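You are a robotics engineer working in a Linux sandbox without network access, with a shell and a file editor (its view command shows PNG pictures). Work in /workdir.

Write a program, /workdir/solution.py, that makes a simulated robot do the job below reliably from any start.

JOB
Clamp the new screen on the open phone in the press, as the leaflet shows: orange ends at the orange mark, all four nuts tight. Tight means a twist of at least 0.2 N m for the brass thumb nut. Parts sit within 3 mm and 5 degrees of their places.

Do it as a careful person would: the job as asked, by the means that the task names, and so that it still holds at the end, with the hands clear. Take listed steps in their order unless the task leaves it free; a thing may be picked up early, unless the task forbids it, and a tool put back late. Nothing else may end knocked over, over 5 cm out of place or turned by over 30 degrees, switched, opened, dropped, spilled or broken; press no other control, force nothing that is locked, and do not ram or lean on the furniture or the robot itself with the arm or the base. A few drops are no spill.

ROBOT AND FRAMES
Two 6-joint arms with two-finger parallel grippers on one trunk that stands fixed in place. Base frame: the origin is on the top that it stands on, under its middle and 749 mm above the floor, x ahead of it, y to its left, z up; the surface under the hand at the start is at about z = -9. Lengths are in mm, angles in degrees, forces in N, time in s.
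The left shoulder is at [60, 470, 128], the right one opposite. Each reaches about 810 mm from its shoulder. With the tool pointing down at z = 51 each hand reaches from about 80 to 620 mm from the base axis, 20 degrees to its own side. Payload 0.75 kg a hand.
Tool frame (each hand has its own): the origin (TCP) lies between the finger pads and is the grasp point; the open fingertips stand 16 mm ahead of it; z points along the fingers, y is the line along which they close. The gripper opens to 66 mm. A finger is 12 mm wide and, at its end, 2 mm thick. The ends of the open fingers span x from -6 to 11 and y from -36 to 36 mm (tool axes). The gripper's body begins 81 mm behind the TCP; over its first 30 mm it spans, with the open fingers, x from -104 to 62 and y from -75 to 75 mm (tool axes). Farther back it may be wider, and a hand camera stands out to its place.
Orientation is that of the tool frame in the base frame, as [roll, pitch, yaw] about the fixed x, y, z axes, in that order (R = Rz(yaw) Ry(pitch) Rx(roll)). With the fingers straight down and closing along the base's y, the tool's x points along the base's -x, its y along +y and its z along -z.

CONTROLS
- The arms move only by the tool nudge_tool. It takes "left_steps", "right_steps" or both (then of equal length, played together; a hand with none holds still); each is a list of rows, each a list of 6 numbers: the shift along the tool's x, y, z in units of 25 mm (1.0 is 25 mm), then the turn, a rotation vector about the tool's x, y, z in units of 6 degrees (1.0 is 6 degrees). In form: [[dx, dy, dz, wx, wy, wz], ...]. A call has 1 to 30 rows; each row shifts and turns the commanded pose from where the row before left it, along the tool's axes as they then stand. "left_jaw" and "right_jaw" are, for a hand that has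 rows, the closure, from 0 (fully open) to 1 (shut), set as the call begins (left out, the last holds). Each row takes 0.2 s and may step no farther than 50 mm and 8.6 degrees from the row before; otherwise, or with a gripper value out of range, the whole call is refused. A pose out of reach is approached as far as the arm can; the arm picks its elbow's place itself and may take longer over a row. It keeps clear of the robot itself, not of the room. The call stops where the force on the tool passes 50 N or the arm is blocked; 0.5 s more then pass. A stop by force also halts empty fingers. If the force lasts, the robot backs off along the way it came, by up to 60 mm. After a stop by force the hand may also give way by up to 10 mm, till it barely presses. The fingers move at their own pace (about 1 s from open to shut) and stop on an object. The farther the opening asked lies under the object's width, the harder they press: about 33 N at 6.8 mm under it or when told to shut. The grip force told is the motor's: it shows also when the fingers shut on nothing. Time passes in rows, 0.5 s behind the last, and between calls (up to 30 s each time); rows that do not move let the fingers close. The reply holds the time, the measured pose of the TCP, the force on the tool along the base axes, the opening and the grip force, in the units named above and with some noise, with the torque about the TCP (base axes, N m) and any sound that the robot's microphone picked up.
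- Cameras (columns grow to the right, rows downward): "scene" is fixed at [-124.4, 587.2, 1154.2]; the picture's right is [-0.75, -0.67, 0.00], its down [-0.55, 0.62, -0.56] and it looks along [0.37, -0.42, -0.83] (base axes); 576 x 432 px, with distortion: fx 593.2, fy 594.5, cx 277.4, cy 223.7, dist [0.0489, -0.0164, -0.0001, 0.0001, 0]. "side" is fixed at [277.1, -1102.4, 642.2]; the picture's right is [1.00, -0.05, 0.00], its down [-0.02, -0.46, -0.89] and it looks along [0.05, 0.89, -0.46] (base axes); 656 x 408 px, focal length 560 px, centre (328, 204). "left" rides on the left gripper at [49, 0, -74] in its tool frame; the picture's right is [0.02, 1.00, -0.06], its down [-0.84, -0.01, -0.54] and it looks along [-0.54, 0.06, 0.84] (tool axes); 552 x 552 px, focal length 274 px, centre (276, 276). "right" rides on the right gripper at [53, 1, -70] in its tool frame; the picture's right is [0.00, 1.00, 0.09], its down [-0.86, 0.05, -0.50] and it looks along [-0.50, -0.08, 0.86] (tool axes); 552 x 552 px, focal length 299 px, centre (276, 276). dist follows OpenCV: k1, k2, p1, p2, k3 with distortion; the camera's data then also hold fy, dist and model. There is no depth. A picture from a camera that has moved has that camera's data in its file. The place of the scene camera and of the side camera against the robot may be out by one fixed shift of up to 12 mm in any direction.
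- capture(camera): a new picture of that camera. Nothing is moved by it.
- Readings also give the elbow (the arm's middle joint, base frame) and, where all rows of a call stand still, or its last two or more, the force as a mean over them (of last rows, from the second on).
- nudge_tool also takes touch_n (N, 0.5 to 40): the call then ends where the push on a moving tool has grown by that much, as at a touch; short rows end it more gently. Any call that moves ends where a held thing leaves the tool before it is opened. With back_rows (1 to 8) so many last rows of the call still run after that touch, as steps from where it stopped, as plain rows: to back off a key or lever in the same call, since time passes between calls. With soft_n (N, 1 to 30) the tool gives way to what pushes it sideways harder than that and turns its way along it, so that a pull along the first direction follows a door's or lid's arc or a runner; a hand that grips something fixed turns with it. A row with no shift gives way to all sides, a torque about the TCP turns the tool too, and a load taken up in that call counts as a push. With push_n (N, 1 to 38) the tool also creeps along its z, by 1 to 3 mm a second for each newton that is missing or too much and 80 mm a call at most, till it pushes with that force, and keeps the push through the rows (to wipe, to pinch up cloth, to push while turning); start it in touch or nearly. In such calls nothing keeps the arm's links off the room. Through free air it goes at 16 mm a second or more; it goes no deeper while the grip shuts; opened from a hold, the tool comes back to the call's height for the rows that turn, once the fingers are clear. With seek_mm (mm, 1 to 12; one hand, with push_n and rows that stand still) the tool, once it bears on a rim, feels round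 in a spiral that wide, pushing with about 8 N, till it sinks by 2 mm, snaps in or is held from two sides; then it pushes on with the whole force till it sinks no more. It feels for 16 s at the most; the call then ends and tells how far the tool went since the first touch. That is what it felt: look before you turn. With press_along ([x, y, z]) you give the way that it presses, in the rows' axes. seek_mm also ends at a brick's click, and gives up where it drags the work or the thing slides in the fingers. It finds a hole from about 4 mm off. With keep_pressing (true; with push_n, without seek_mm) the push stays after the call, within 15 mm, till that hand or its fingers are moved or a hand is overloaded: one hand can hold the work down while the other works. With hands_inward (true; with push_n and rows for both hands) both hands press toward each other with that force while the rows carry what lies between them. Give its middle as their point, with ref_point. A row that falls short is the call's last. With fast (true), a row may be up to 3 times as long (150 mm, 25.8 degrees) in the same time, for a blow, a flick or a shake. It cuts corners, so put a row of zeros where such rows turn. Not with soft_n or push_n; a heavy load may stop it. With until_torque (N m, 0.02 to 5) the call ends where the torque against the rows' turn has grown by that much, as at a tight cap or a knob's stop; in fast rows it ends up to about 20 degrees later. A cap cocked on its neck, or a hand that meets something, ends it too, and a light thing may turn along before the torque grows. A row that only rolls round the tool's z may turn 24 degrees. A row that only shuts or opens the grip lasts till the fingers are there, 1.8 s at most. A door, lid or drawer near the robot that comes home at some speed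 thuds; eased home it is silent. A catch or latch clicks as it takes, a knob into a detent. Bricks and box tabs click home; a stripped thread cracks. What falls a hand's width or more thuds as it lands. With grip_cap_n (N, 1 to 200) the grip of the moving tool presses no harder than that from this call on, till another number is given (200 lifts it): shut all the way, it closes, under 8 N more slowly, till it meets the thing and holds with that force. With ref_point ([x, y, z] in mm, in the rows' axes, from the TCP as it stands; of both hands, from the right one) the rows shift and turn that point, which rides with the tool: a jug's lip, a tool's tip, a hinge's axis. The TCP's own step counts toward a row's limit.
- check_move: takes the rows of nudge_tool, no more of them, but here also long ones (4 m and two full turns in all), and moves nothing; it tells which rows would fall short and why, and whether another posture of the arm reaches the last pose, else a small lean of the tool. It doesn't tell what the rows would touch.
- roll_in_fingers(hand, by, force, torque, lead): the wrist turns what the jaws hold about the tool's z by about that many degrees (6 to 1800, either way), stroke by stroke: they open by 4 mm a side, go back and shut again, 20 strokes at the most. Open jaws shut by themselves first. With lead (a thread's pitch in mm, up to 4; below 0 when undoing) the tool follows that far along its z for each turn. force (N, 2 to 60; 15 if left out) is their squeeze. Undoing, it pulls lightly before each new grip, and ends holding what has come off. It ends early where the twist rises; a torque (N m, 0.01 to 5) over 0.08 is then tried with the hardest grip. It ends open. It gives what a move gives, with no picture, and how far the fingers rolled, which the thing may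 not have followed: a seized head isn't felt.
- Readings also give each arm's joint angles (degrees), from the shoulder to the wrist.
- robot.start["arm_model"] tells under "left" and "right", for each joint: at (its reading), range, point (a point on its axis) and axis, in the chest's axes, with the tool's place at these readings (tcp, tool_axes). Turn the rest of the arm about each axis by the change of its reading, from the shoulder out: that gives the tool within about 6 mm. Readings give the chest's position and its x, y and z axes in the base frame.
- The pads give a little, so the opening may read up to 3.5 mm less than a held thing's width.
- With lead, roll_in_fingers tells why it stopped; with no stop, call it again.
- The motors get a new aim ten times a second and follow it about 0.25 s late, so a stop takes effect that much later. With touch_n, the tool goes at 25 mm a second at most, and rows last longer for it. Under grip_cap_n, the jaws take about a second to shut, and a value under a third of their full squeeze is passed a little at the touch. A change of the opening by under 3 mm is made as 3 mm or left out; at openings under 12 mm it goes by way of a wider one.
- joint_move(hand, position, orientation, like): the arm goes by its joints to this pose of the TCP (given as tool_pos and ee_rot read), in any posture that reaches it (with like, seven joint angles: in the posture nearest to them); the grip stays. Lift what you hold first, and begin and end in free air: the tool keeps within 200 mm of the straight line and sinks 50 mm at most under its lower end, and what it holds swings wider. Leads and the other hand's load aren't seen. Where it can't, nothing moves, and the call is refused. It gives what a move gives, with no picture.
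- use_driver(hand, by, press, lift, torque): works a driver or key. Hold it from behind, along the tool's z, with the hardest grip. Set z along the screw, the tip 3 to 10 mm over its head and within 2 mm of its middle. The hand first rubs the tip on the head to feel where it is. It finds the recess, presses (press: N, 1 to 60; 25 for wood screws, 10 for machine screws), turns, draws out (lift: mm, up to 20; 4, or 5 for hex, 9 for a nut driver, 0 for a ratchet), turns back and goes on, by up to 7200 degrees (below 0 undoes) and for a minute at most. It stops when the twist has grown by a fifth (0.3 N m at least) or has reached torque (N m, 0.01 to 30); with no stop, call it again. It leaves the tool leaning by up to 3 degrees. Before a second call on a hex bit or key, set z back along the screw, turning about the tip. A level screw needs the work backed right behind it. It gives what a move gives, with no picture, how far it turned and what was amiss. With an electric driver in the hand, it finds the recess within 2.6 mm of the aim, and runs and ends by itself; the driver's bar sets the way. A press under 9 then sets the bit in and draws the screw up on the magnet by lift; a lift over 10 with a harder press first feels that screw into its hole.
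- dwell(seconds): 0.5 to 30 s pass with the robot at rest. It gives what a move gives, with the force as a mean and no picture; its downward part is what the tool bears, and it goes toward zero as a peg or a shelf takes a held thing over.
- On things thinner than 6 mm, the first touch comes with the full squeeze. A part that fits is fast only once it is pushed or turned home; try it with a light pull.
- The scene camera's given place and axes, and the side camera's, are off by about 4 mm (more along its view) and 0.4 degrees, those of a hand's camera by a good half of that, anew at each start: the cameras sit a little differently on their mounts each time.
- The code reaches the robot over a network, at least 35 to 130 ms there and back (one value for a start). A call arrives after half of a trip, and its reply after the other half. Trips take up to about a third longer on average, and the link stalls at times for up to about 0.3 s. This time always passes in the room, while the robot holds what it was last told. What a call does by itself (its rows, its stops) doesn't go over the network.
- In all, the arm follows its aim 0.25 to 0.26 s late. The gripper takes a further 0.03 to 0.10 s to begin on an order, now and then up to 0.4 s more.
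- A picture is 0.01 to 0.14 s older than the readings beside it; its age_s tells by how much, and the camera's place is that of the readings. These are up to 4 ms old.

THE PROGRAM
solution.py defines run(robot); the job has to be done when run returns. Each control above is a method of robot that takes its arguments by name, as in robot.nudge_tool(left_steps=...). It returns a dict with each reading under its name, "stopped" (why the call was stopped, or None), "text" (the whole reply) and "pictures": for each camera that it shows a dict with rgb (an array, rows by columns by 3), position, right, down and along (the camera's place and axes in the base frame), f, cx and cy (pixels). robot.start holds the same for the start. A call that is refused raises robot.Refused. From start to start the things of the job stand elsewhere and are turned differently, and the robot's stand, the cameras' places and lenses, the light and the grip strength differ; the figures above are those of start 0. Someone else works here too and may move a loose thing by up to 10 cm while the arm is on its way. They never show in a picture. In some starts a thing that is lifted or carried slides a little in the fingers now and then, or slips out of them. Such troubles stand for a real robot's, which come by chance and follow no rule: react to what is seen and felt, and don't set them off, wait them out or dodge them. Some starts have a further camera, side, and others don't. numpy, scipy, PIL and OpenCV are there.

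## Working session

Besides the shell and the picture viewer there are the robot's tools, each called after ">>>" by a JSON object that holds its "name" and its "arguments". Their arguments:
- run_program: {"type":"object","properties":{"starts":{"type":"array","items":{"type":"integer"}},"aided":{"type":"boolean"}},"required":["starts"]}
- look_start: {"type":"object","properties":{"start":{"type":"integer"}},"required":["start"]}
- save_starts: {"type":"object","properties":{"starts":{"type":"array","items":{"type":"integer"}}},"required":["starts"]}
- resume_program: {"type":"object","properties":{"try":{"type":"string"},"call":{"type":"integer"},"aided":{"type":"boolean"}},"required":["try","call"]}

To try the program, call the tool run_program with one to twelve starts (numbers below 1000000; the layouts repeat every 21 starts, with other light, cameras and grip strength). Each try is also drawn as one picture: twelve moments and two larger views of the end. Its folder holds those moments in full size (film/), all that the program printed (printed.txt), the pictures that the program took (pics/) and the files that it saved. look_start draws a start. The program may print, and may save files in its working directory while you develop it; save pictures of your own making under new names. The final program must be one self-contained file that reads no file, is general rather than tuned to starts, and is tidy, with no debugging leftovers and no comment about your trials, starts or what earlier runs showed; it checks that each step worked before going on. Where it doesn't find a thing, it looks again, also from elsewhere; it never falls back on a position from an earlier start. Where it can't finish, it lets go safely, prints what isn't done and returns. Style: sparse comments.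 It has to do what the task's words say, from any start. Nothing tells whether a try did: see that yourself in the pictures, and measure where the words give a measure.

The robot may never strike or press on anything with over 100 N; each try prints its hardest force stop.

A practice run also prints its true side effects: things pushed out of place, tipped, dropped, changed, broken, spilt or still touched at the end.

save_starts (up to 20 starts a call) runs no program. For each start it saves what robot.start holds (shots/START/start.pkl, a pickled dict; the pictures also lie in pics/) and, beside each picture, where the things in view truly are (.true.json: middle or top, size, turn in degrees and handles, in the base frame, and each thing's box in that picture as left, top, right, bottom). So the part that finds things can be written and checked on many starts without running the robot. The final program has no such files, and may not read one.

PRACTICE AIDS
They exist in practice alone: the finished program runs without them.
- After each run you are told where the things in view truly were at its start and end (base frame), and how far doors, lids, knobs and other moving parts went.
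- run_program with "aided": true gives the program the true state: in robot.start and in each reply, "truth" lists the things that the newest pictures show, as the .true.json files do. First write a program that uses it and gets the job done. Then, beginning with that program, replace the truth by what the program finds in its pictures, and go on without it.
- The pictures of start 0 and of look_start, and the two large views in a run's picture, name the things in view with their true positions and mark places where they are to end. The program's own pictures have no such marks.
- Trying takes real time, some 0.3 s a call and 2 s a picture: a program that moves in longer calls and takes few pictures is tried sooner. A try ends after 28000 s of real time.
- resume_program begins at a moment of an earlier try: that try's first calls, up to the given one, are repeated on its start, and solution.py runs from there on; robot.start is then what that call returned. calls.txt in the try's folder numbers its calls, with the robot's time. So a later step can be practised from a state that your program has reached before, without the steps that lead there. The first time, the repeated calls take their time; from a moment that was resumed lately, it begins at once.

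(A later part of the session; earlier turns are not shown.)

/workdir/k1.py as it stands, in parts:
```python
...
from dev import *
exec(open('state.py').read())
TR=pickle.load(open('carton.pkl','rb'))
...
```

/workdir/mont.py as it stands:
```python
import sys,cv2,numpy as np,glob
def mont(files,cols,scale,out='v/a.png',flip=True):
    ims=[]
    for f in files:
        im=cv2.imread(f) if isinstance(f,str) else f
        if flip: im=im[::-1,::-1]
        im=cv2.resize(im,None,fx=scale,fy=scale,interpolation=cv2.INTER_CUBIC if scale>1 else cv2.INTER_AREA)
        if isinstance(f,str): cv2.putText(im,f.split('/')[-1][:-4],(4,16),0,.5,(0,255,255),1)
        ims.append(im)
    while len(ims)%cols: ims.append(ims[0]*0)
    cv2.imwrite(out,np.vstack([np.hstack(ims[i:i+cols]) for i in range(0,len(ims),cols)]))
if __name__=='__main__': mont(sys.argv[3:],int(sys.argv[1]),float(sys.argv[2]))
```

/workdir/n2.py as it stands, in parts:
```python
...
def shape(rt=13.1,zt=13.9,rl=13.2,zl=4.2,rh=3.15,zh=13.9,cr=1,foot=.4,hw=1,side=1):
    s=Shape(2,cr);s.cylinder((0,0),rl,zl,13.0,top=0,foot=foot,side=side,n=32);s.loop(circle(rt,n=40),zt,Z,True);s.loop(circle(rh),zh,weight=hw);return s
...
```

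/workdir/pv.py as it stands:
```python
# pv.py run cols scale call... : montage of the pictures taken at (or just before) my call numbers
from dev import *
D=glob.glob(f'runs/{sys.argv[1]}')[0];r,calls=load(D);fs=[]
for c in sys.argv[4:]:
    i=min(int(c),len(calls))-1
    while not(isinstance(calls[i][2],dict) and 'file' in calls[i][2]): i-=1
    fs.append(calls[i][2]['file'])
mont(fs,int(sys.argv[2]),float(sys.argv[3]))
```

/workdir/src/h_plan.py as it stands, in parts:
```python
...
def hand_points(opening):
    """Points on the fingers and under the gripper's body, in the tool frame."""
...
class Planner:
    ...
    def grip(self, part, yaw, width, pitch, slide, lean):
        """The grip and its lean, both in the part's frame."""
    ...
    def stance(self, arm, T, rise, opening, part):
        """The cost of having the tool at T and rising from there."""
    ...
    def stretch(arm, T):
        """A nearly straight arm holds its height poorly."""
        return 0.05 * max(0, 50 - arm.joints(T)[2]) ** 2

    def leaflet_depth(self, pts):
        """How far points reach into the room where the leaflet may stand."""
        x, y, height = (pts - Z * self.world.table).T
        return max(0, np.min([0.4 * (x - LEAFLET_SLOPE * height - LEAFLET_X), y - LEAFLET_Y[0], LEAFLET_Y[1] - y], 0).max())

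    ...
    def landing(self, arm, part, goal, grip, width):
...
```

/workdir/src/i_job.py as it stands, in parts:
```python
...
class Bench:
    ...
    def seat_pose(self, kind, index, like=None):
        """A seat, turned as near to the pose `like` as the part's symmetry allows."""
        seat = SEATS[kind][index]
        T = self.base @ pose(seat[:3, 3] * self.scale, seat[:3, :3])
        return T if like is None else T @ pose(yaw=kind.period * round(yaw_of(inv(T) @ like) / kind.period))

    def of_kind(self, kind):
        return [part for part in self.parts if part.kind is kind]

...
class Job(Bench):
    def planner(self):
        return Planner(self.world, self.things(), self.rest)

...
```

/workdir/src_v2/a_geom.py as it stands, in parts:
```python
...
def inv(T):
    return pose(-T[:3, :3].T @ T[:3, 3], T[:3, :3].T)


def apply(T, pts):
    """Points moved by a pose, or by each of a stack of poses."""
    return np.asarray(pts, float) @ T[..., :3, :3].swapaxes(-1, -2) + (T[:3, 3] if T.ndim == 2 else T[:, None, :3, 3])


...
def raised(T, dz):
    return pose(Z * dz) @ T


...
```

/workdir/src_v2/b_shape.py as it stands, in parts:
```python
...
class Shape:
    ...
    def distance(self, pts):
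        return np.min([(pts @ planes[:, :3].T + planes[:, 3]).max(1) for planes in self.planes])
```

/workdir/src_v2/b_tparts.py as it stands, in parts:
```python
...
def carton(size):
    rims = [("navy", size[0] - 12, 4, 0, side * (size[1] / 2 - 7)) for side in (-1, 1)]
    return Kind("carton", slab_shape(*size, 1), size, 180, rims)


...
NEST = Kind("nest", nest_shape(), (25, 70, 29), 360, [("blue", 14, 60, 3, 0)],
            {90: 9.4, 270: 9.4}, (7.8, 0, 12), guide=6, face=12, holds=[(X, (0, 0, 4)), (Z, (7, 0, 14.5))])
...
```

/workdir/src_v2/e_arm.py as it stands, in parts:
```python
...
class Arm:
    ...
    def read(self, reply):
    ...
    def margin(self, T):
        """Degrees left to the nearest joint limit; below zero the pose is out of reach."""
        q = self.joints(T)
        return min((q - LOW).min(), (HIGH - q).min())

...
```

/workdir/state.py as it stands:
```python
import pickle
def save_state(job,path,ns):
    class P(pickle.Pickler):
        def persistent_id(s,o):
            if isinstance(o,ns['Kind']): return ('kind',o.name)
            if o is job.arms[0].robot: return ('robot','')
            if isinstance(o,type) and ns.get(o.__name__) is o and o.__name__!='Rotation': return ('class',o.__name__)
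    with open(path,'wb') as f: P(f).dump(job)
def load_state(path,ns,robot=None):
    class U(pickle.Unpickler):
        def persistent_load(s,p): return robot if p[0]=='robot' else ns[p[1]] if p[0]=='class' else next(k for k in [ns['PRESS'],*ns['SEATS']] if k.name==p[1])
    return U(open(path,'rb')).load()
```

```bash
cd /workdir && grep -h -B3 'nut is not where' runs/031_start169/out.txt runs/031_start181/out.txt | grep locate | cut -c1-80; grep -h -B3 'grip missed the nut' runs/031_start171/out.txt | cut -c1-80|head -4; cat > q1.py <<'E'
from dev import *
exec(open('state.py').read().replace("next(k for k in [ns['PRESS'],*ns['SEATS']] if k.name==p[1])","next((k for k in [ns['PRESS'],*ns['SEATS']] if k.name==p[1]),carton([179,126,92]))"))
J=load_state('runs/031_start171/state206.pkl',globals());P=J.planner();part=[p for p in J.of_kind(NEST) if p.seat is None][0];arm=J.arms[1];w=9.4*J.scale
for yaw,pitch,lean in [(270,-8,9),(270,-8,18),(270,-15,18),(90,8,-9),(90,8,-18),(90,15,-18)]:
    g,l=P.grip(part,yaw,w,pitch,0,lean);T=part.T@l@g;pts=apply(T,hand_points(w+14));c=J.clutter[0]
    print(yaw,pitch,lean,np.array([P.stance(arm,T,50,w+14,part),min(arm.margin(T),arm.margin(raised(T,50))),P.stretch(arm,T),P.leaflet_depth(pts),c.kind.shape.distance(apply(inv(c.T),pts)/J.scale),P.landing(arm,part,J.seat_pose(NEST,0),g,w)]))
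E
OMP_NUM_THREADS=1 python3 q1.py; python3 pv.py 031_start169 3 0.7 582 684 744
```

```text
[575] locate nut 0.5 0.63 77 [-0.08 -0.39 -0.09  0.28  0.23  0.  ]
[578] locate nut 0.62 0.38 76 [-0.47  0.48 -1.24  0.47  0.36 -0.  ]
[582] locate nut 0.65 0.03 71 [-0.17  0.53 -1.65  0.09 -0.01 -0.  ]
[677] locate nut 0.68 0.56 58 [-0.02 -1.62  2.17  4.6   0.02  0.  ]
[680] locate nut 0.74 0.51 58 [-0.04 -0.54  1.03 -3.12  0.05 -0.  ]
[684] locate nut 0.62 -0.77 57 [-0.11  0.88  0.22  3.76  0.21  0.  ]
[741] locate nut 0.82 0.48 58 [-0.83  0.57  0.29 -1.99 -0.04  0.  ]
[744] locate nut 0.65 0.25 57 [ 0.61 -1.06  1.45 -5.37  0.24 -0.  ]
[726] locate nut 0.7 0.64 58 [ 1.59  0.    1.39 -4.4   0.08 -0.  ]
[729] locate nut 0.77 0.6 57 [1.01 0.81 2.87 5.5  0.04 0.  ]
[732] locate nut 0.74 -0.84 56 [-0.3   0.28  0.44  3.71 -0.03 -0.  ]
[700] locate nut 0.62 0.7 75 [ 0.7   0.03  0.5  -0.13 -0.24  0.  ]
[708] at grasp [-0.05  0.69  0.24 -0.11 -0.28  0.44] [-1.9, 2.8, 1.2]
[709] width 0.0 25.9 23.8
[709] TROUBLE the grip missed the nut
270 -8 9 [28.43 12.47  1.77 26.66  4.96  0.  ]
270 -8 18 [114.51  14.03   0.    14.59  -6.99   0.  ]
270 -15 18 [60.33 15.75  0.   15.4  -3.31  0.  ]
90 8 -9 [32.15  9.1   3.57 25.68  5.96  0.05]
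90 8 -18 [101.83  17.65   0.    13.47  -6.03   0.05]
90 15 -18 [81.02 23.07  0.   16.39 -4.54  0.  ]
```

View /workdir/v/a.png

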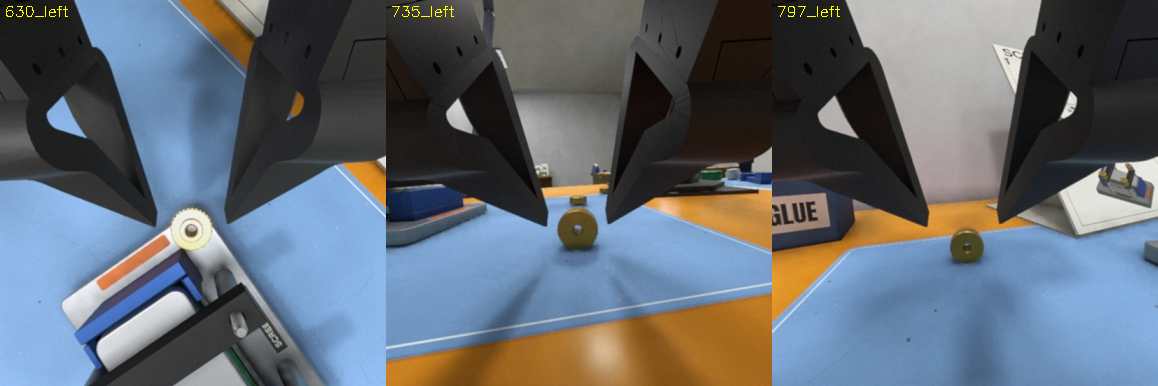

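```bash
cd /workdir; ls; wc -l src/*
```

```text
ba.py
bd.py
build.py
by.py
c1.py
c2.pkl
c2.py
c3.py
c4.py
c5.pkl
c5.py
c6.py
c7.py
c8.py
carton.pkl
chaos.py
chaos2.py
cl.py
cl2.py
d1.pkl
d1.py
d2.py
d3.py
d4.pkl
d4.py
dev.py
e1.py
e2.py
e3.py
e4.py
e9.py
ed.py
fl.sh
h1.py
hooks.py
k1.py
k2.py
kin.py
lay.py
layouts.pkl
lg.sh
lint.py
m1.pkl
m1.py
m2.pkl
m2.py
m3.pkl
m3.py
m4.py
m5.py
m6.py
m7.py
mont.py
mv.py
n1.pkl
n1.py
n2.py
n3.py
n4.py
n5.py
n6.py
n7.py
nh.pkl
nh.py
nv.py
p1.py
p2.py
pics
pv.py
q1.py
r1.py
rp.py
rp1.log
runs
s1.py
s2.py
shots
show_truth.py
sm.py
solution.py
src
src_v1
src_v2
start0
state.py
t1.py
t2.pkl
t2.py
t3.py
t4.py
t5.pkl
t5.py
t6.py
t7.py
t8.py
t9.py
ty.py
v
x1.py
x2.py
x3.py
x4.py
x5.py
x6.py
xlib.py
   80 src/a_geom.py
  103 src/b_shape.py
  156 src/b_tparts.py
   47 src/c_kin.py
  143 src/d_view.py
  236 src/e_arm.py
   64 src/f_world.py
  280 src/g_find.py
  184 src/h_plan.py
  693 src/i_job.py
 1986 total
```

```bash
cd /workdir; cat src/i_job.py
```

```text
# ---------------------------------------------------------------- knowing what is where

SURVEY = {  # x, y, z, yaw, pitch
    "right": [(200, -200, 240, 0, 0), (270, -260, 240, -85, 0), (330, -250, 240, 0, 0), (410, -160, 230, 0, 15),
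              (380, -20, 230, 10, 10), (270, -60, 220, 60, 5)],
    "left": [(420, 330, 230, 0, 20), (350, 400, 240, 0, 0), (260, 380, 240, -45, -10), (110, 250, 240, -90, -10),
             (150, 180, 240, -70, 5), (240, 220, 240, 0, 0), (380, 150, 230, 0, 10), (280, 100, 220, -60, 5)]}
BASE_VIEWS = [(0, 0, 230), (0, 25, 200), (80, 12, 210), (-80, 12, 210), (-150, 25, 200)]  # turn, lean, distance
CLOSE_VIEWS = [(-100, 0, 200), (0, 15, 190), (100, 0, 200)]
KIT_Y = (-345, 510)  # other kits lie beyond
TIGHT = 0.2  # N m


class Lost(Trouble):
    """A part, or else the base, is not where it was."""

    def __init__(self, part=None):
        super().__init__(f"the {(part.kind if part else PRESS).name} is not where it was")
        self.part = part


class Moved(Trouble):
    """A part was seen in a new place."""


class Bench:
    def __init__(self, robot):
        self.arms = [Arm(robot, "right"), Arm(robot, "left")]
        self.world = World(self.arms)
        self.arm = self.spot = None
        self.load = self.held = self.grasped = None  # the part in the hand; its pose there, now and at first
        self.parts, self.hints, self.rest, self.clutter = [], [], [], []
        self.searches = collections.Counter()

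    @property
    def scale(self):
        return self.world.scale

    @property
    def base(self):
        return self.world.pose(self.spot)

    def seat_pose(self, kind, index, like=None):
        """A seat, turned as near to the pose `like` as the part's symmetry allows."""
        seat = SEATS[kind][index]
        T = self.base @ pose(seat[:3, 3] * self.scale, seat[:3, :3])
        return T if like is None else T @ pose(yaw=kind.period * round(yaw_of(inv(T) @ like) / kind.period))

    def of_kind(self, kind):
        return [part for part in self.parts if part.kind is kind]

    def missing(self, kind):
        return len(self.of_kind(kind)) < len(SEATS[kind])

    def free_seats(self, kind):
        return [i for i in range(len(SEATS[kind])) if all(part.seat != i for part in self.of_kind(kind))]

    def things(self):
        return [Part(PRESS, self.base)] + self.parts + self.clutter

    def in_the_way(self, T, skip=None):
        """The base and the parts that may hide something at T."""
        return [(PRESS.shape, self.base)] + [
            (part.kind.shape, self.arm.tool() @ self.held if part is self.load else part.T) for part in self.parts
            if part is not skip and (part is self.load or norm((part.T - T)[:2, 3]) < 130)]

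    # ---- moving about

    def floor(self, p, hang=17.0):
        """The lowest safe height of the tool over a point."""
        gap = footprint_gap(PRESS, self.base, self.scale, p) if self.spot else 0
        tops = [apply(part.T, part.kind.corners(self.scale))[:, 2].max() + 15 for part in self.parts + self.clutter
                if part is not self.load and norm(part.T[:2, 3] - p[:2]) < 105 + part.kind.size[:2].max() / 2]
        return hang + max(tops + [self.world.table + np.interp(gap, [85, 130], [88, 48]) * self.scale])

    def park(self, arm):
        arm.travel(tool_down([300, -470 * arm.sign, 230], 0), self.floor, 40)

    def use(self, arm):
        if arm is not self.arm:
            self.park(self.arms[1 - self.arms.index(arm)])
            self.arm = arm

    def view_of(self, point, turn, lean, distance):
        """A picture of a point from a side and distance; None if the arm cannot take it."""
        arm = self.arm
        out = unit((point - arm.chain.shoulder) * [1, 1, 0])
        upright = tool_down(point, np.degrees(np.arctan2(out[1], out[0])) + turn)[:3, :3]
        for extra in range(0, 40, 4):
            R = rot(np.cross(out, Z) * (lean + extra)) @ upright
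            T = pose(arm.clear(point - R @ (arm.mount[:3, 3] + np.array([-0.33, 0, 0.94]) * distance), self.floor), R)
            if arm.margin(T) > 3:
                try:
                    arm.travel(T, self.floor, 40)
                except Trouble:
                    break
                return arm.look()
        return None

    def look_around(self):
        views = []
        for arm in sorted(self.arms, key=lambda arm: arm is not self.arm):
            self.use(arm)
            arm.jaws(OPEN)
            for x, y, z, yaw, pitch in SURVEY[arm.side]:
                shift = np.random.uniform(-1, 1, 2) * 20 * bool(self.spot)
                try:
                    arm.travel(tool_down([x, y, z + shift[0]], yaw + shift[1], pitch), self.floor, 40)
                except Trouble:
                    continue
                views.append(arm.look())
        return views

    # ---- the base

    def move_base(self, T):
        for part in self.parts:
            if part.seat is not None:
                part.T = pose([*T[:2, 3], self.world.table], yaw=yaw_of(T)) @ inv(self.base) @ part.T
        self.spot = Spot(*T[:2, 3], yaw_of(T))

    def find_base(self, views):
        fits = [fit for view in views for fit in scan(view, PRESS, self.world.table, self.scale, 5)]
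        if fits:
            self.move_base(max(fits, key=lambda fit: fit.rating ** 3 * fit.count).T)
        return bool(fits)

    def calibrate(self):
        """Look at the base from several sides with each arm, to learn where the hands truly are."""
        for arm in sorted(self.arms, key=lambda arm: arm is not self.arm):
            self.use(arm)
            for attempt in range(3):
                seen = []
                for turn, lean, distance in BASE_VIEWS:
                    view = self.view_of(self.base[:3, 3] + 15 * Z, turn + 20 * attempt, lean, distance)
                    fit = examine(view, PRESS, self.base, self.scale, 30, 9, loose=4) if view else Fit(self.base)
                    dbg('calib', arm.side, round(fit.score, 2), round(float(fit.rating), 2))
                    if fit.score > 0.42:
                        fit = fit_shape([view], PRESS.shape, fit.T, self.scale, [5, 5, 8, 4, 4, 4], 2)
                        seen.append(Sighting(self.spot, view, fit, self.scale))
                        self.world.sightings.append(seen[-1])
                        self.world.solve()
                    elif view:
                        self.find_base([view])
                dbg('misfit', np.array([s.misfit for s in seen]), self.world.table, self.scale)
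                if sum(sighting.misfit < 25 and sighting.spot is self.spot for sighting in seen) >= 4:
                    break
                self.world.sightings = [sighting for sighting in self.world.sightings if sighting not in seen]
                self.world.solve()
                self.move_base(self.base)
            else:
                return False
        return True

    def track_base(self, view, anew=False):
        """Measure the loose base again, as this arm sees it from here; tells how far it has moved."""
        others, before = self.in_the_way(self.base)[1:], self.base
        fit = examine(view, PRESS, before, self.scale, 3, 0, others)
        for shift, turn, enough in ((18, 12, 0.5), (60, 24, 0.4)):
            if fit.score < enough:
                fit = best_of([fit, examine(view, PRESS, before, self.scale, shift, turn, others)])
        change = untwist(inv(before) @ fit.T)
        dbg('base', round(fit.score, 2), round(float(fit.rating), 2), round(fit.count), change)
        if fit.score < 0.33 + 0.1 * (norm(change[:2]) > 6):
            raise Lost()
        if anew or norm(change[:2]) > 1.5 or abs(change[5]) > 0.7:
            self.spot = Spot(*fit.T[:2, 3], yaw_of(fit.T))
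        self.world.sightings.append(Sighting(self.spot, view, fit, self.scale))
        self.world.solve(3)
        view.T = view.arm.camera(view.q)
        for part in self.parts:
            if part.seat is not None:
                part.T = self.base @ inv(before) @ part.T
        return norm(change[:2]) + abs(change[5])

    # ---- the parts

    def take_stock(self, views):
        """Find the parts that are missing; doubtful finds become hints."""
        for view in views:
            view.T = view.arm.camera(view.q)
        room, rated = find_carton([view for view in views if view.arm.side == "left"], self.world.table), []
        self.clutter = [Part(*room)] if room else self.clutter
        for kind in filter(self.missing, SEATS):
            z, guesses = self.world.table + kind.lift * self.scale, []
            for fit in sorted((fit for view in views for fit in scan(view, kind, z, self.scale)), key=lambda fit: -fit.rating):
                T = pose([*fit.T[:2, 3], z], yaw=yaw_of(fit.T))
                if KIT_Y[0] < T[1, 3] < KIT_Y[1] and all(
                        norm((T - other)[:2, 3]) > 7 or abs(wrap(yaw_of(inv(T) @ other), kind.period)) > 20 for other in guesses):
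                    guesses.append(T)
            rated += [(support(views, kind, T, self.scale), kind, T) for T in guesses[:20]]
        self.hints = []
        for rating, kind, T in sorted(rated, key=lambda item: -item[0]):
            gaps = [footprint_gap(thing.kind, thing.T, self.scale, T[:3, 3]) for thing in self.things()]
            if self.missing(kind):
                dbg('stock', kind.name, f'{rating:.2f} {T[0, 3]:.0f},{T[1, 3]:.0f},{yaw_of(T):.0f}', round(min(gaps)))
                if rating > 0.42 and min(gaps) > min(kind.size[:2]) / 2 - 6 and not (kind is NUT and self.searches[NUT]):
                    self.parts.append(Part(kind, T))
                elif all(norm((T - hint.T)[:2, 3]) > 50 for hint in self.hints + self.parts if hint.kind is kind):
                    self.hints.append(Part(kind, T))
        self.rest = self.rest or self.slots_of_rest()

    def slots_of_rest(self):
        """Phone, screen and plate lie in a row, so two of them tell where the third is."""
        row = [next((part.T for part in self.of_kind(kind)), None) for kind in (PHONE, SCREEN, PLATE)]
        found = [T for T in row if T is not None]
        if len(found) == 2:
            k = [T is None for T in row].index(True)
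            a, b = (T[:3, 3] for T in found)
            found.append(pose(a + (b - a) * (-1, 0.5, 2)[k], found[0][:3, :3]))
            self.hints.insert(0, Part((PHONE, SCREEN, PLATE)[k], found[-1]))
        return [T[:3, 3] for T in found]

    def forget(self, part):
        self.parts.remove(part)
        self.hints.insert(0, part)

    def inspect(self, part):
        """Look closely from three sides for a part that may lie near its last pose."""
        kind, table = part.kind, self.world.table
        for attempt in range(4):
            point = np.r_[part.T[:2, 3], min(part.T[2, 3], table + 30)]
            self.use(min(self.arms, key=lambda arm: abs(norm((point - arm.chain.shoulder)[:2]) - 380) - 40 * (arm is self.arm)))
            self.arm.jaws(OPEN, rows=1)
            views = [self.view_of(point, turn + 25 * attempt, lean, distance) for turn, lean, distance in CLOSE_VIEWS]
            views = [view for view in views if view]
            if footprint_gap(PRESS, self.base, self.scale, point) < 30:
                for view in views:
                    with contextlib.suppress(Lost):
                        self.track_base(view)
            twins = [kind.middle(twin.T, self.scale) for twin in self.of_kind(kind)]
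            fit = hunt(views, kind, part.T, self.scale, table, self.in_the_way(part.T), twins)
            dbg('HUNT', kind.name, np.array([fit.rating, fit.score, fit.worst, fit.count]), keep_hunt(self, views, part, fit))
            if fit.rating < 0.25:
                return
            before, part.T, part.seat = part.T, resting(kind, fit.T), None
            plausible = tilt_of(part.T) < 20 or (attempt and part.T[:3, 2] @ before[:3, 2] > 0.9)
            if plausible and norm((part.T - before)[:2, 3]) < 70 and fit.rating > 0.5 - 0.06 * attempt:
                self.parts.append(part)
                if kind is NUT or not part.fell:
                    self.accept(part)
                return

    def find(self, kind):
        """Follow the hints to missing parts of a kind; failing that, look everywhere again."""
        for hint in [hint for hint in self.hints if hint.kind is kind][:5]:
            self.hints.remove(hint)
            if self.missing(kind):
                self.inspect(hint)
        if self.missing(kind):
            self.searches[kind] += 1
            self.take_stock(self.look_around())

    def locate(self, part):
        """Bring a part's pose up to date from a new picture."""
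        view, kind, others = self.arm.look(), part.kind, self.in_the_way(part.T, part)
        best = examine(view, kind, part.T, self.scale, 7, 6, others)
        if best.rating < 0.55:
            taken = [other for other in self.things() if other is not part]
            fits = [fit for fit in scan(view, kind, part.T[2, 3], self.scale) if norm((fit.T - part.T)[:2, 3]) < 130
                    and all(footprint_gap(other.kind, other.T, self.scale, fit.T[:3, 3]) > 0 for other in taken)]
            fits = [fit for fit in fits if fit.rating > 0.5 and tilt_of(part.T) < 4]
            other = best_of(fits + [examine(view, kind, part.T, self.scale, 16, 9, others)])
            best = other if other.rating > best.rating + 0.05 else best
        change = untwist(inv(part.T) @ best.T) * [1, 1, 1, 1, 1, kind is not NUT]
        dbg('locate', kind.name, round(best.score, 2), round(float(best.rating), 2), round(best.count), change)
        if best.rating < 0.3:
            raise Lost(part)
        part.T = resting(kind, best.T, part.T)
        if norm(change[:2]) > 14 or abs(wrap(change[5], kind.period)) > 10:
            raise Moved(f"the {kind.name} has been moved")

    def track_load(self, view):
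        """Measure how the part sits in the fingers; it may have slid or swung there."""
        kind, tool = self.load.kind, self.arm.tool()
        pivot, expected = tool @ PADS, tool @ (self.held if self.grasped is None else self.grasped)
        others = self.in_the_way(expected, self.load)
        freedom = [1, 1, 1, 1, 1, 0.05 if kind is NUT and abs(self.held[2, 2]) > 0.9 else 1]

        def fit_from(T, sigma):
            return rate([view], kind, fit_shape([view], kind.shape, T, self.scale, np.multiply(sigma, freedom), 5, others, pivot=pivot), self.scale)

        def doubted(fit):
            return fit.rating - 0.06 - min(0.12, 0.015 * norm(rotvec(inv(expected) @ fit.T)))

        best = fit_from(expected, [1.2, 1.5, 1, 1, 1, 1.5] if self.grasped is None else 0.5)
        swings = [pivot @ twist([0, 0, 0, 0, swing, 0]) @ inv(pivot) @ tool @ self.held for swing in (0, 7, -7, 16, -16)]
        slid = max((fit_from(T, [3, 2, 3, 2, 5, 2]) for swung in swings
                    for T in [swung] + view.search(kind.shape, swung, self.scale, 10, step=1, others=others, count=2)), key=doubted)
        dbg('load', np.array([best.rating, slid.rating]), round(best.count), untwist(inv(pivot) @ best.T @ inv(expected) @ pivot), *([] if doubted(slid) <= best.rating else ['SLID', untwist(inv(pivot) @ slid.T @ inv(expected) @ pivot)]), self.arm.width)
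< truncated lines 291-378 >
...ld))

    def miss(self, goal):
        return untwist(inv(goal) @ self.arm.tool() @ self.held)

    def let_go(self):
        arm = self.arm
        if self.load:
            self.load.T = arm.tool() @ self.held
        self.load = None
        arm.jaws(arm.width + 8)
        here = arm.tool()
        height = max(20, self.floor(here[:3, 3]) - here[2, 3])
        arm.glide(arm.within_reach(here @ pose(-Z * height)), 10)

    def set_down(self, goal):
        arm, part = self.arm, self.load
        arm.travel(self.tool_for(raised(goal, 50)), self.carry_floor, 20)
        with contextlib.suppress(Trouble):
            self.track_load(arm.look())
        arm.glide(self.tool_for(raised(goal, 6)))
        arm.settle(self.tool_for(raised(goal, 5)), 1, 3, height=1)
        arm.glide(self.tool_for(raised(goal, part.kind.drop - 1)), 3, exact=False)
        self.let_go()
        part.T = resting(part.kind, part.T, ground=apply(goal, part.kind.corners(self.scale))[:, 2].min())

    def hover(self, goal, height):
        """Carry the load over its seat, and follow the base if that has been moved."""
        for _ in range(3):
            self.arm.travel(self.tool_for(raised(goal(), height)), self.carry_floor, 20)
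            if self.track(True) < 6:
                break

    def line_up(self, goal, height):
        """Hold the part a little above its seat, true to the base as last seen."""
        arm, below = self.arm, height - self.miss(goal())[2]
        if below > 2:
            arm.glide(arm.within_reach(raised(arm.tool(), below + 3)), 5)
            self.track()
        arm.glide(self.tool_for(raised(goal(), height + 1)), 8)
        self.track()
        arm.settle(self.tool_for(raised(goal(), height)))
        dbg('lined up', self.miss(goal()), true_miss(self.load.kind, goal()))

    def wiggle(self, goal, radius):
        """Circle the held part round a pose while it bears down."""
        arm, path = self.arm, []
        for k in range(17):
            swing = pose(rot(Z * 45 * k) @ X * radius * (k < 16), yaw=0.5 * radius * np.sin(k * np.pi / 8))
            path.append(arm.nearby(self.tool_for(goal @ swing), arm.q))
        arm.follow(path, exact=False)

    def insert(self, part, index, way):
        kind, guide = part.kind, part.kind.guide * self.scale

        def goal():
            return self.seat_pose(kind, index, way.goal)

        def sunk_to(height):
            self.track()
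            miss = self.miss(goal())
            dbg('down', round(height, 1), miss, self.arm.reply[self.arm.side + '_wrist_force'], true_miss(kind, goal()))
            return miss[2] < height + 1.5 and norm(miss[3:5]) < 2.5

        self.hover(goal, self.world.table + HOVER * self.scale - goal()[2, 3])
        for attempt in range(4):
            self.line_up(goal, guide + 3)
            for height in sorted({max(kind.drop, guide - 7), kind.drop}, reverse=True):
                self.arm.glide(self.tool_for(raised(goal(), height - 1.3)), 2.5, exact=False)
                if not sunk_to(height):
                    self.wiggle(raised(goal(), height - 1.3), 1.2 + 0.5 * attempt)
                    if not sunk_to(height):
                        break
            else:
                if kind is not PLATE or norm(self.miss(goal())[:2]) < 1 + 0.3 * attempt:
                    self.let_go()
                    part.seat = index
                    self.arm.jaws(OPEN, rows=3)
                    return self.confirm([part], self.arm.look())
        raise Trouble(f"the {kind.name} does not go into its seat")

    def confirm(self, parts, view):
        """Make sure that parts lie in their seats."""
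        self.track_base(view)
        for part in parts:
            seat = self.seat_pose(part.kind, part.seat, part.T)
            fit = examine(view, part.kind, seat, self.scale, 3, 3, self.in_the_way(part.T, part), 0.5)
            dbg('CONFIRM', part.kind.name, round(float(fit.rating), 2), untwist(inv(seat) @ fit.T), true_miss(part.kind, seat))
            part.T, part.seat = fit.T, None
            if fit.rating < 0.35 or not self.accept(part):
                raise Lost(part)

    # ---- nuts

    def bear_on(self, goal):
        """Move the load slowly while it touches the work; a stop by force only ends the move."""
        with contextlib.suppress(Trouble):
            self.arm.glide(self.tool_for(goal), 1.5, exact=False)

    def feel_for_stud(self, goal):
        """Rub the nut to and fro on the stud's tip; once it stops following the hand, tells where it is caught."""
        arm, places = self.arm, []
        for k in range(9):
            self.bear_on(pose(rot(Z * 135 * k) @ X * 3) @ goal)
            places.append((arm.tool() @ self.held)[:3, 3])
            dbg('feel', (places[-1] - goal[:3, 3]).round(1), arm.reply[arm.side + '_wrist_force'][2], true_miss(NUT, goal))
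            if k > 1 and all(norm((a - b)[:2]) < 2.2 for a, b in itertools.combinations(places[-3:], 2)):
                return pose(np.mean(places[-3:], 0), goal[:3, :3])
        return None

    def start_nut(self, nut, index, way):
        arm = self.arm

        def goal():
            seat = self.seat_pose(NUT, index, way.goal)
            return pose(seat[:3, 3], (seat @ way.grip @ self.held)[:3, :3])

        self.hover(goal, 24)
        for attempt in range(3):
            self.line_up(goal, 9)
            if abs(self.held[2, 2]) < np.cos(8 * DEG) or abs(self.held[0, 3] - 2) > 7:
                raise Trouble("the nut has shifted in the fingers")
            self.bear_on(raised(goal(), -1))
            caught = self.feel_for_stud(raised(goal(), -1.5 - 0.7 * attempt))
            dbg('nut down', self.miss(goal()), true_miss(NUT, goal()), caught is not None)
            if caught is not None:
                break
        else:
            raise Trouble("the nut does not go onto its stud")
        nut.T, nut.seat, nut.wound, self.load = pose(caught[:3, 3]), index, 0.0, None
        turns = np.arange(0, 160 - arm.rolled(), 7.5)
        arm.follow([arm.joints(self.tool_for(raised(turned(caught, -turn), -2))) for turn in turns], exact=False)

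    def nut_grip(self, nut, heading, offset):
        return self.arm.within_reach(tool_down(nut.T[:3, 3] + 18.5 * Z, heading) @ pose(-offset * X))

    def regrip(self, nut, firm):
        """Let go, wind the wrist back, look where the nut is and take it again; tells the hand's heading."""
        arm, width = self.arm, NUT.size[0] * self.scale
        arm.jaws(2 * width, rows=3)
        arm.roll(-160 - arm.rolled())
        heading, view = yaw_of(arm.tool() @ pose(R=POINT_DOWN)), arm.look()
        fit = best_of(examine(view, NUT, nut.T, self.scale, shift, 0, (), 1.5) for shift in (5, 15))
        dbg('regrip', nut.wound, round(float(fit.rating), 2), (fit.T - nut.T)[:3, 3], round(tilt_of(fit.T), 1), round(fit.T[2, 3] - self.seat_pose(NUT, nut.seat)[2, 3], 1), true_miss(NUT, nut.T))
        if fit.rating < 0.3 or tilt_of(fit.T) > 8:
            raise Lost(nut)
        nut.T = pose([*fit.T[:2, 3], max(fit.T[2, 3], self.world.table + BAR_TOP * self.scale)])
        arm.settle(self.nut_grip(nut, heading, 2 * firm), 0.6, 4, height=0.6)
        arm.jaws(0, FULL_GRIP if firm else 20, 5)
        if abs(arm.width - width + 1.5) > 3.5:
            raise Lost(nut)
        return heading

    def firm_stroke(self, nut, free, careful):
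        """Turn about the stud in steps; tells the twists met beyond the `free` ones of running down."""
        arm, heading, hard = self.arm, self.regrip(nut, True), []
        width = arm.width
        while arm.rolled() < (160 if hard else 105) and len(hard) < 9 and max(hard, default=0) < TIGHT + 0.16:
            angle = 5 if hard or (careful and arm.rolled() < -110) else 20
            steps = np.linspace(heading, heading - angle, angle // 7 + 2)[1:]
            arm.follow([arm.nearby(self.nut_grip(nut, step, 2), arm.q) for step in steps], exact=False, rest=3)
            heading, torque = steps[-1], arm.reply[arm.side + "_torque"][2]
            slipping = arm.width < width - 1.9 or norm((arm.tool() - self.nut_grip(nut, heading, 2))[:2, 3]) > 5
            if hard or slipping or torque > np.median(free) + 0.14:
                hard.append(torque - np.median(free))
            else:
                free += [torque] * (angle > 5)
                nut.wound += angle
            if slipping:
                break
        dbg('stroke', nut.wound, np.array(free[-6:]), np.array(hard), arm.width, round(arm.rolled()), round(np.median(free), 2))
        return hard

    def tighten(self, nut):
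        """Run the nut down and turn it until, in two grips, it has resisted by more than the twist asked for."""
        arm, free, peaks = self.arm, [0.07] * 3, []
        while nut.wound < 900:
            self.regrip(nut, False)
            if nut.wound < 600:
                arm.glide(raised(arm.tool(), -1.5), exact=False)
            arm.roll(320)
            nut.wound += 320
        while nut.wound < 3600 and len(peaks) < 6 and sum(peak > TIGHT + 0.12 for peak in peaks) < 2:
            peaks += sorted(self.firm_stroke(nut, free, bool(peaks)))[-1:]
        nut.tight = sum(peak > TIGHT + 0.03 for peak in peaks) > 1
        self.let_go()
        if not nut.tight:
            raise Trouble("a nut does not get tight")

    def go_on_with(self, nut):
        """Return to a nut that is on its stud but not yet tight."""
        way = self.planner().best_way(nut, nut.T)
        if way.arm is None:
            raise Lost(nut)
        nut.failed.append(way.key)
        self.approach(nut, way)
        nut.wound = min(nut.wound, 900)
        self.tighten(nut)

    # ---- the order of work

    def next_move(self, kind):
        """Match the loose parts of a kind to its free seats; no seat means a stop on the table."""
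        loose, planner = [part for part in self.of_kind(kind) if part.seat is None], self.planner()
        for part in loose:
            if tilt_of(part.T) > 60 and kind.holds:
                return part, None, planner.best_tumble(part)
        ways = {(part, i): planner.best_way(part, self.seat_pose(kind, i)) for part in loose for i in self.free_seats(kind)}
        pairs = min((list(zip(loose, order)) for order in itertools.permutations(self.free_seats(kind))),
                    key=lambda pairs: sum(min(ways[pair].cost, 70) for pair in pairs))
        part, index = min(pairs, key=lambda pair: (footprint_gap(PRESS, self.base, self.scale, pair[0].T[:3, 3]) > 20, ways[pair].cost))
        way = ways[part, index]
        detour = max(10, (70 if kind.lift else 25) - 15 * len(part.failed))
        if way.cost > detour + 5:
            stopover = planner.best_stopover(part, self.seat_pose(kind, index))
            dbg('stopover', way.cost, stopover.cost)
            if stopover.cost + detour < way.cost:
                return part, None, stopover
        return part, index, way

    def step(self, kind):
        """Bring one part of a kind nearer to its place."""
        if not self.free_seats(kind):
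            return self.go_on_with(min(self.of_kind(NUT), key=lambda nut: (nut.tight, len(nut.failed))))
        part, index, way = self.next_move(kind)
        if way.arm is None:
            raise Lost(part)
        dbg('=== MOVE', kind.name, part.T[:3, 3], round(tilt_of(part.T)), index, way.arm.side, way.key[1:], round(way.cost, 1), SPY.t)
        part.failed.append(way.key)
        part.fell = False
        try:
            self.pick(part, way)
        except Moved:
            part.failed = []
            raise
        if index is None:
            self.set_down(way.goal)
        elif kind is NUT:
            self.start_nut(part, index, way)
            self.tighten(part)
        else:
            self.insert(part, index, way)
        part.failed = []
        if kind is NEST and not self.free_seats(NEST):
            self.confirm(self.of_kind(BED) + self.of_kind(NEST), self.view_of(self.base[:3, 3], 0, 5, 230) or self.arm.look())

    def back_off(self):
        """Get the hand empty and clear after something went wrong."""
        arm, part = self.arm, self.load
        if part:
            arm.jaws(0, part.kind.squeeze, 7)
        if part and arm.width > 3:
            with contextlib.suppress(Trouble):
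                self.lift()
                return self.set_down(self.lay_by(part))
        if self.load:
            part.fell = True
            self.forget(part)
        self.let_go()

    def lay_by(self, part):
        """Where to put the load down: where it came from if that is sound, or else on a free spot."""
        now = self.arm.tool() @ self.held
        goals = [resting(part.kind, turned(pose(spot, now[:3, :3]), turn), ground=spot[2])
                 for spot in self.planner().free_spots(part) for turn in (0, 60, -60, 120, -120)]
        if tilt_of(part.T) < 1 and footprint_gap(PRESS, self.base, self.scale, part.T[:3, 3]) > 10:
            goals.insert(0, part.T)
        return max(goals, key=lambda goal: min(3, *(self.arm.margin(raised(goal, dz) @ inv(self.held)) for dz in (0, 50))))

    def undone(self):
        return [kind for kind, seats in SEATS.items() if sum(part.done for part in self.of_kind(kind)) < len(seats)]

    def get_ready(self):
        for _ in range(3):
            views = self.look_around()
            if self.find_base(views) and self.calibrate():
                return self.take_stock(views)
        raise Trouble("the press base was not found")

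    def work(self):
        self.get_ready()
        steps = collections.Counter()
        while self.undone():
            kind = self.undone()[0]
            steps[kind] += 1
            if self.missing(kind) and self.searches[kind] > 3:
                raise Trouble(f"a {kind.name} was not found")
            if steps[kind] > 20 + 8 * len(SEATS[kind]):
                raise Trouble(f"a {kind.name} could not be fitted")
            try:
                (self.find if self.missing(kind) else self.step)(kind)
            except Trouble as trouble:
                dbg('TROUBLE', trouble)
                with contextlib.suppress(Trouble):
                    self.recover(trouble)

    def recover(self, trouble):
        for _ in range(3):
            with contextlib.suppress(Trouble):
                self.back_off()
                break
        if isinstance(trouble, Lost) and trouble.part:
            self.forget(trouble.part)
        elif isinstance(trouble, Lost):
            self.find_base(self.look_around())


def run(robot):
    job = Job(robot)
    try:
        job.work()
    except Trouble as trouble:
        print(f"Stopped, as {trouble}. Not done: {', '.join(kind.name for kind in job.undone())}.")
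    if job.arm:
        with contextlib.suppress(Trouble):
            job.park(job.arm)
```

```bash
cd /workdir; sed -n 288,382p src/i_job.py
```

```text
        slid = max((fit_from(T, [3, 2, 3, 2, 5, 2]) for swung in swings
                    for T in [swung] + view.search(kind.shape, swung, self.scale, 10, step=1, others=others, count=2)), key=doubted)
        dbg('load', np.array([best.rating, slid.rating]), round(best.count), untwist(inv(pivot) @ best.T @ inv(expected) @ pivot), *([] if doubted(slid) <= best.rating else ['SLID', untwist(inv(pivot) @ slid.T @ inv(expected) @ pivot)]), self.arm.width)
        if doubted(slid) > best.rating:
            best, self.grasped = slid, None
        if best.rating < 0.22:
            raise Trouble(f"the {kind.name} cannot be made out in the hand")
        self.held = inv(tool) @ best.T
        if self.grasped is None:
            self.grasped = self.held

    def track(self, anew=False):
        view = self.arm.look()
        moved = self.track_base(view, anew)
        self.track_load(view)
        return moved

    def accept(self, part):
        """Count a part as in place if it is."""
        for index in self.free_seats(part.kind):
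            miss = untwist(inv(self.seat_pose(part.kind, index, part.T)) @ part.T)
            if part.kind is NUT:
                seated = norm(miss[:2]) < 3.5 and -12 < miss[2] < 4 and tilt_of(part.T) < 10
            else:
                seated = norm(miss[:2]) < (1.9 if part.kind is PLATE else 2.5) and abs(miss[2]) < 2.2 and norm(miss[3:]) < 3.5
            if seated:
                part.seat = index
        return part.seat is not None


# ---------------------------------------------------------------- the job

class Job(Bench):
    def planner(self):
        return Planner(self.world, self.things(), self.rest)

    # ---- taking and placing

    def approach(self, part, way):
        """Bring the open fingers round a part, looking at it on the way."""
        arm, kind = way.arm, part.kind
        self.use(arm)
        opening = opening_for(way.width - 6 * (len(part.failed) % 2 == 0))
        arm.jaws(opening, rows=1)
        clear = (kind.size[2] - kind.tips[2]) * self.scale + 5
        if tilt_of(part.T) > 60:
            clear = 19 - apply(inv(way.grip), kind.corners(self.scale))[:, 2].min()

        def above(height):
            return arm.within_reach(part.T @ way.lean @ way.grip @ pose(-Z * height))

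        arm.travel(max((above(clear + gap) for gap in (90, 70, 50, 30)), key=lambda T: min(0, arm.margin(T))), self.floor, 30)
        self.locate(part)
        arm.glide(above(clear + 30), 20)
        self.locate(part)
        for _ in range(3):
            aimed = above(clear)
            arm.glide(aimed)
            arm.settle(aimed, 0.7, 3)
            self.locate(part)
            if norm((inv(arm.tool()) @ above(clear))[:2, 3]) < 2:
                break
        arm.settle(above(clear), 0.5 if way.width > 50 or opening < way.width + 10 else 1.2, 5)
        arm.glide(above(0), 5)
        arm.settle(above(0), 0.8, 5, height=1)
        dbg('at grasp', untwist(inv(above(0)) @ arm.tool()), arm.reply[arm.side + '_wrist_force'])
        if (inv(arm.tool()) @ above(0))[2, 3] > 2.5:
            raise Trouble(f"the fingers do not get round the {kind.name}")

    def pick(self, part, way):
        self.approach(part, way)
        arm = self.arm
        arm.jaws(0, part.kind.squeeze, 7)
        dbg('width', arm.width, round(way.width, 1), arm.reply[arm.side + '_grasp_force'])
        if not way.width - 5.5 < arm.width < way.width + 2.5:
            raise Trouble(f"the grip missed the {part.kind.name}")
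        self.load, self.held, self.grasped = part, inv(arm.tool()) @ part.T @ way.lean, None
        part.seat = None
        self.lift()
        self.track_load(arm.look())

    def carry_floor(self, p):
        tool = self.arm.tool()
        return self.floor(p, max(17, tool[2, 3] - apply(tool @ self.held, self.load.kind.corners(self.scale))[:, 2].min()))

    def lift(self):
        here = self.arm.tool()
        self.arm.glide(self.arm.within_reach(raised(here, max(5, self.carry_floor(here[:3, 3]) - here[2, 3]))), 10)

    def tool_for(self, goal):
        return self.arm.within_reach(goal @ inv(self.held))

    def miss(self, goal):
        return untwist(inv(goal) @ self.arm.tool() @ self.held)
```

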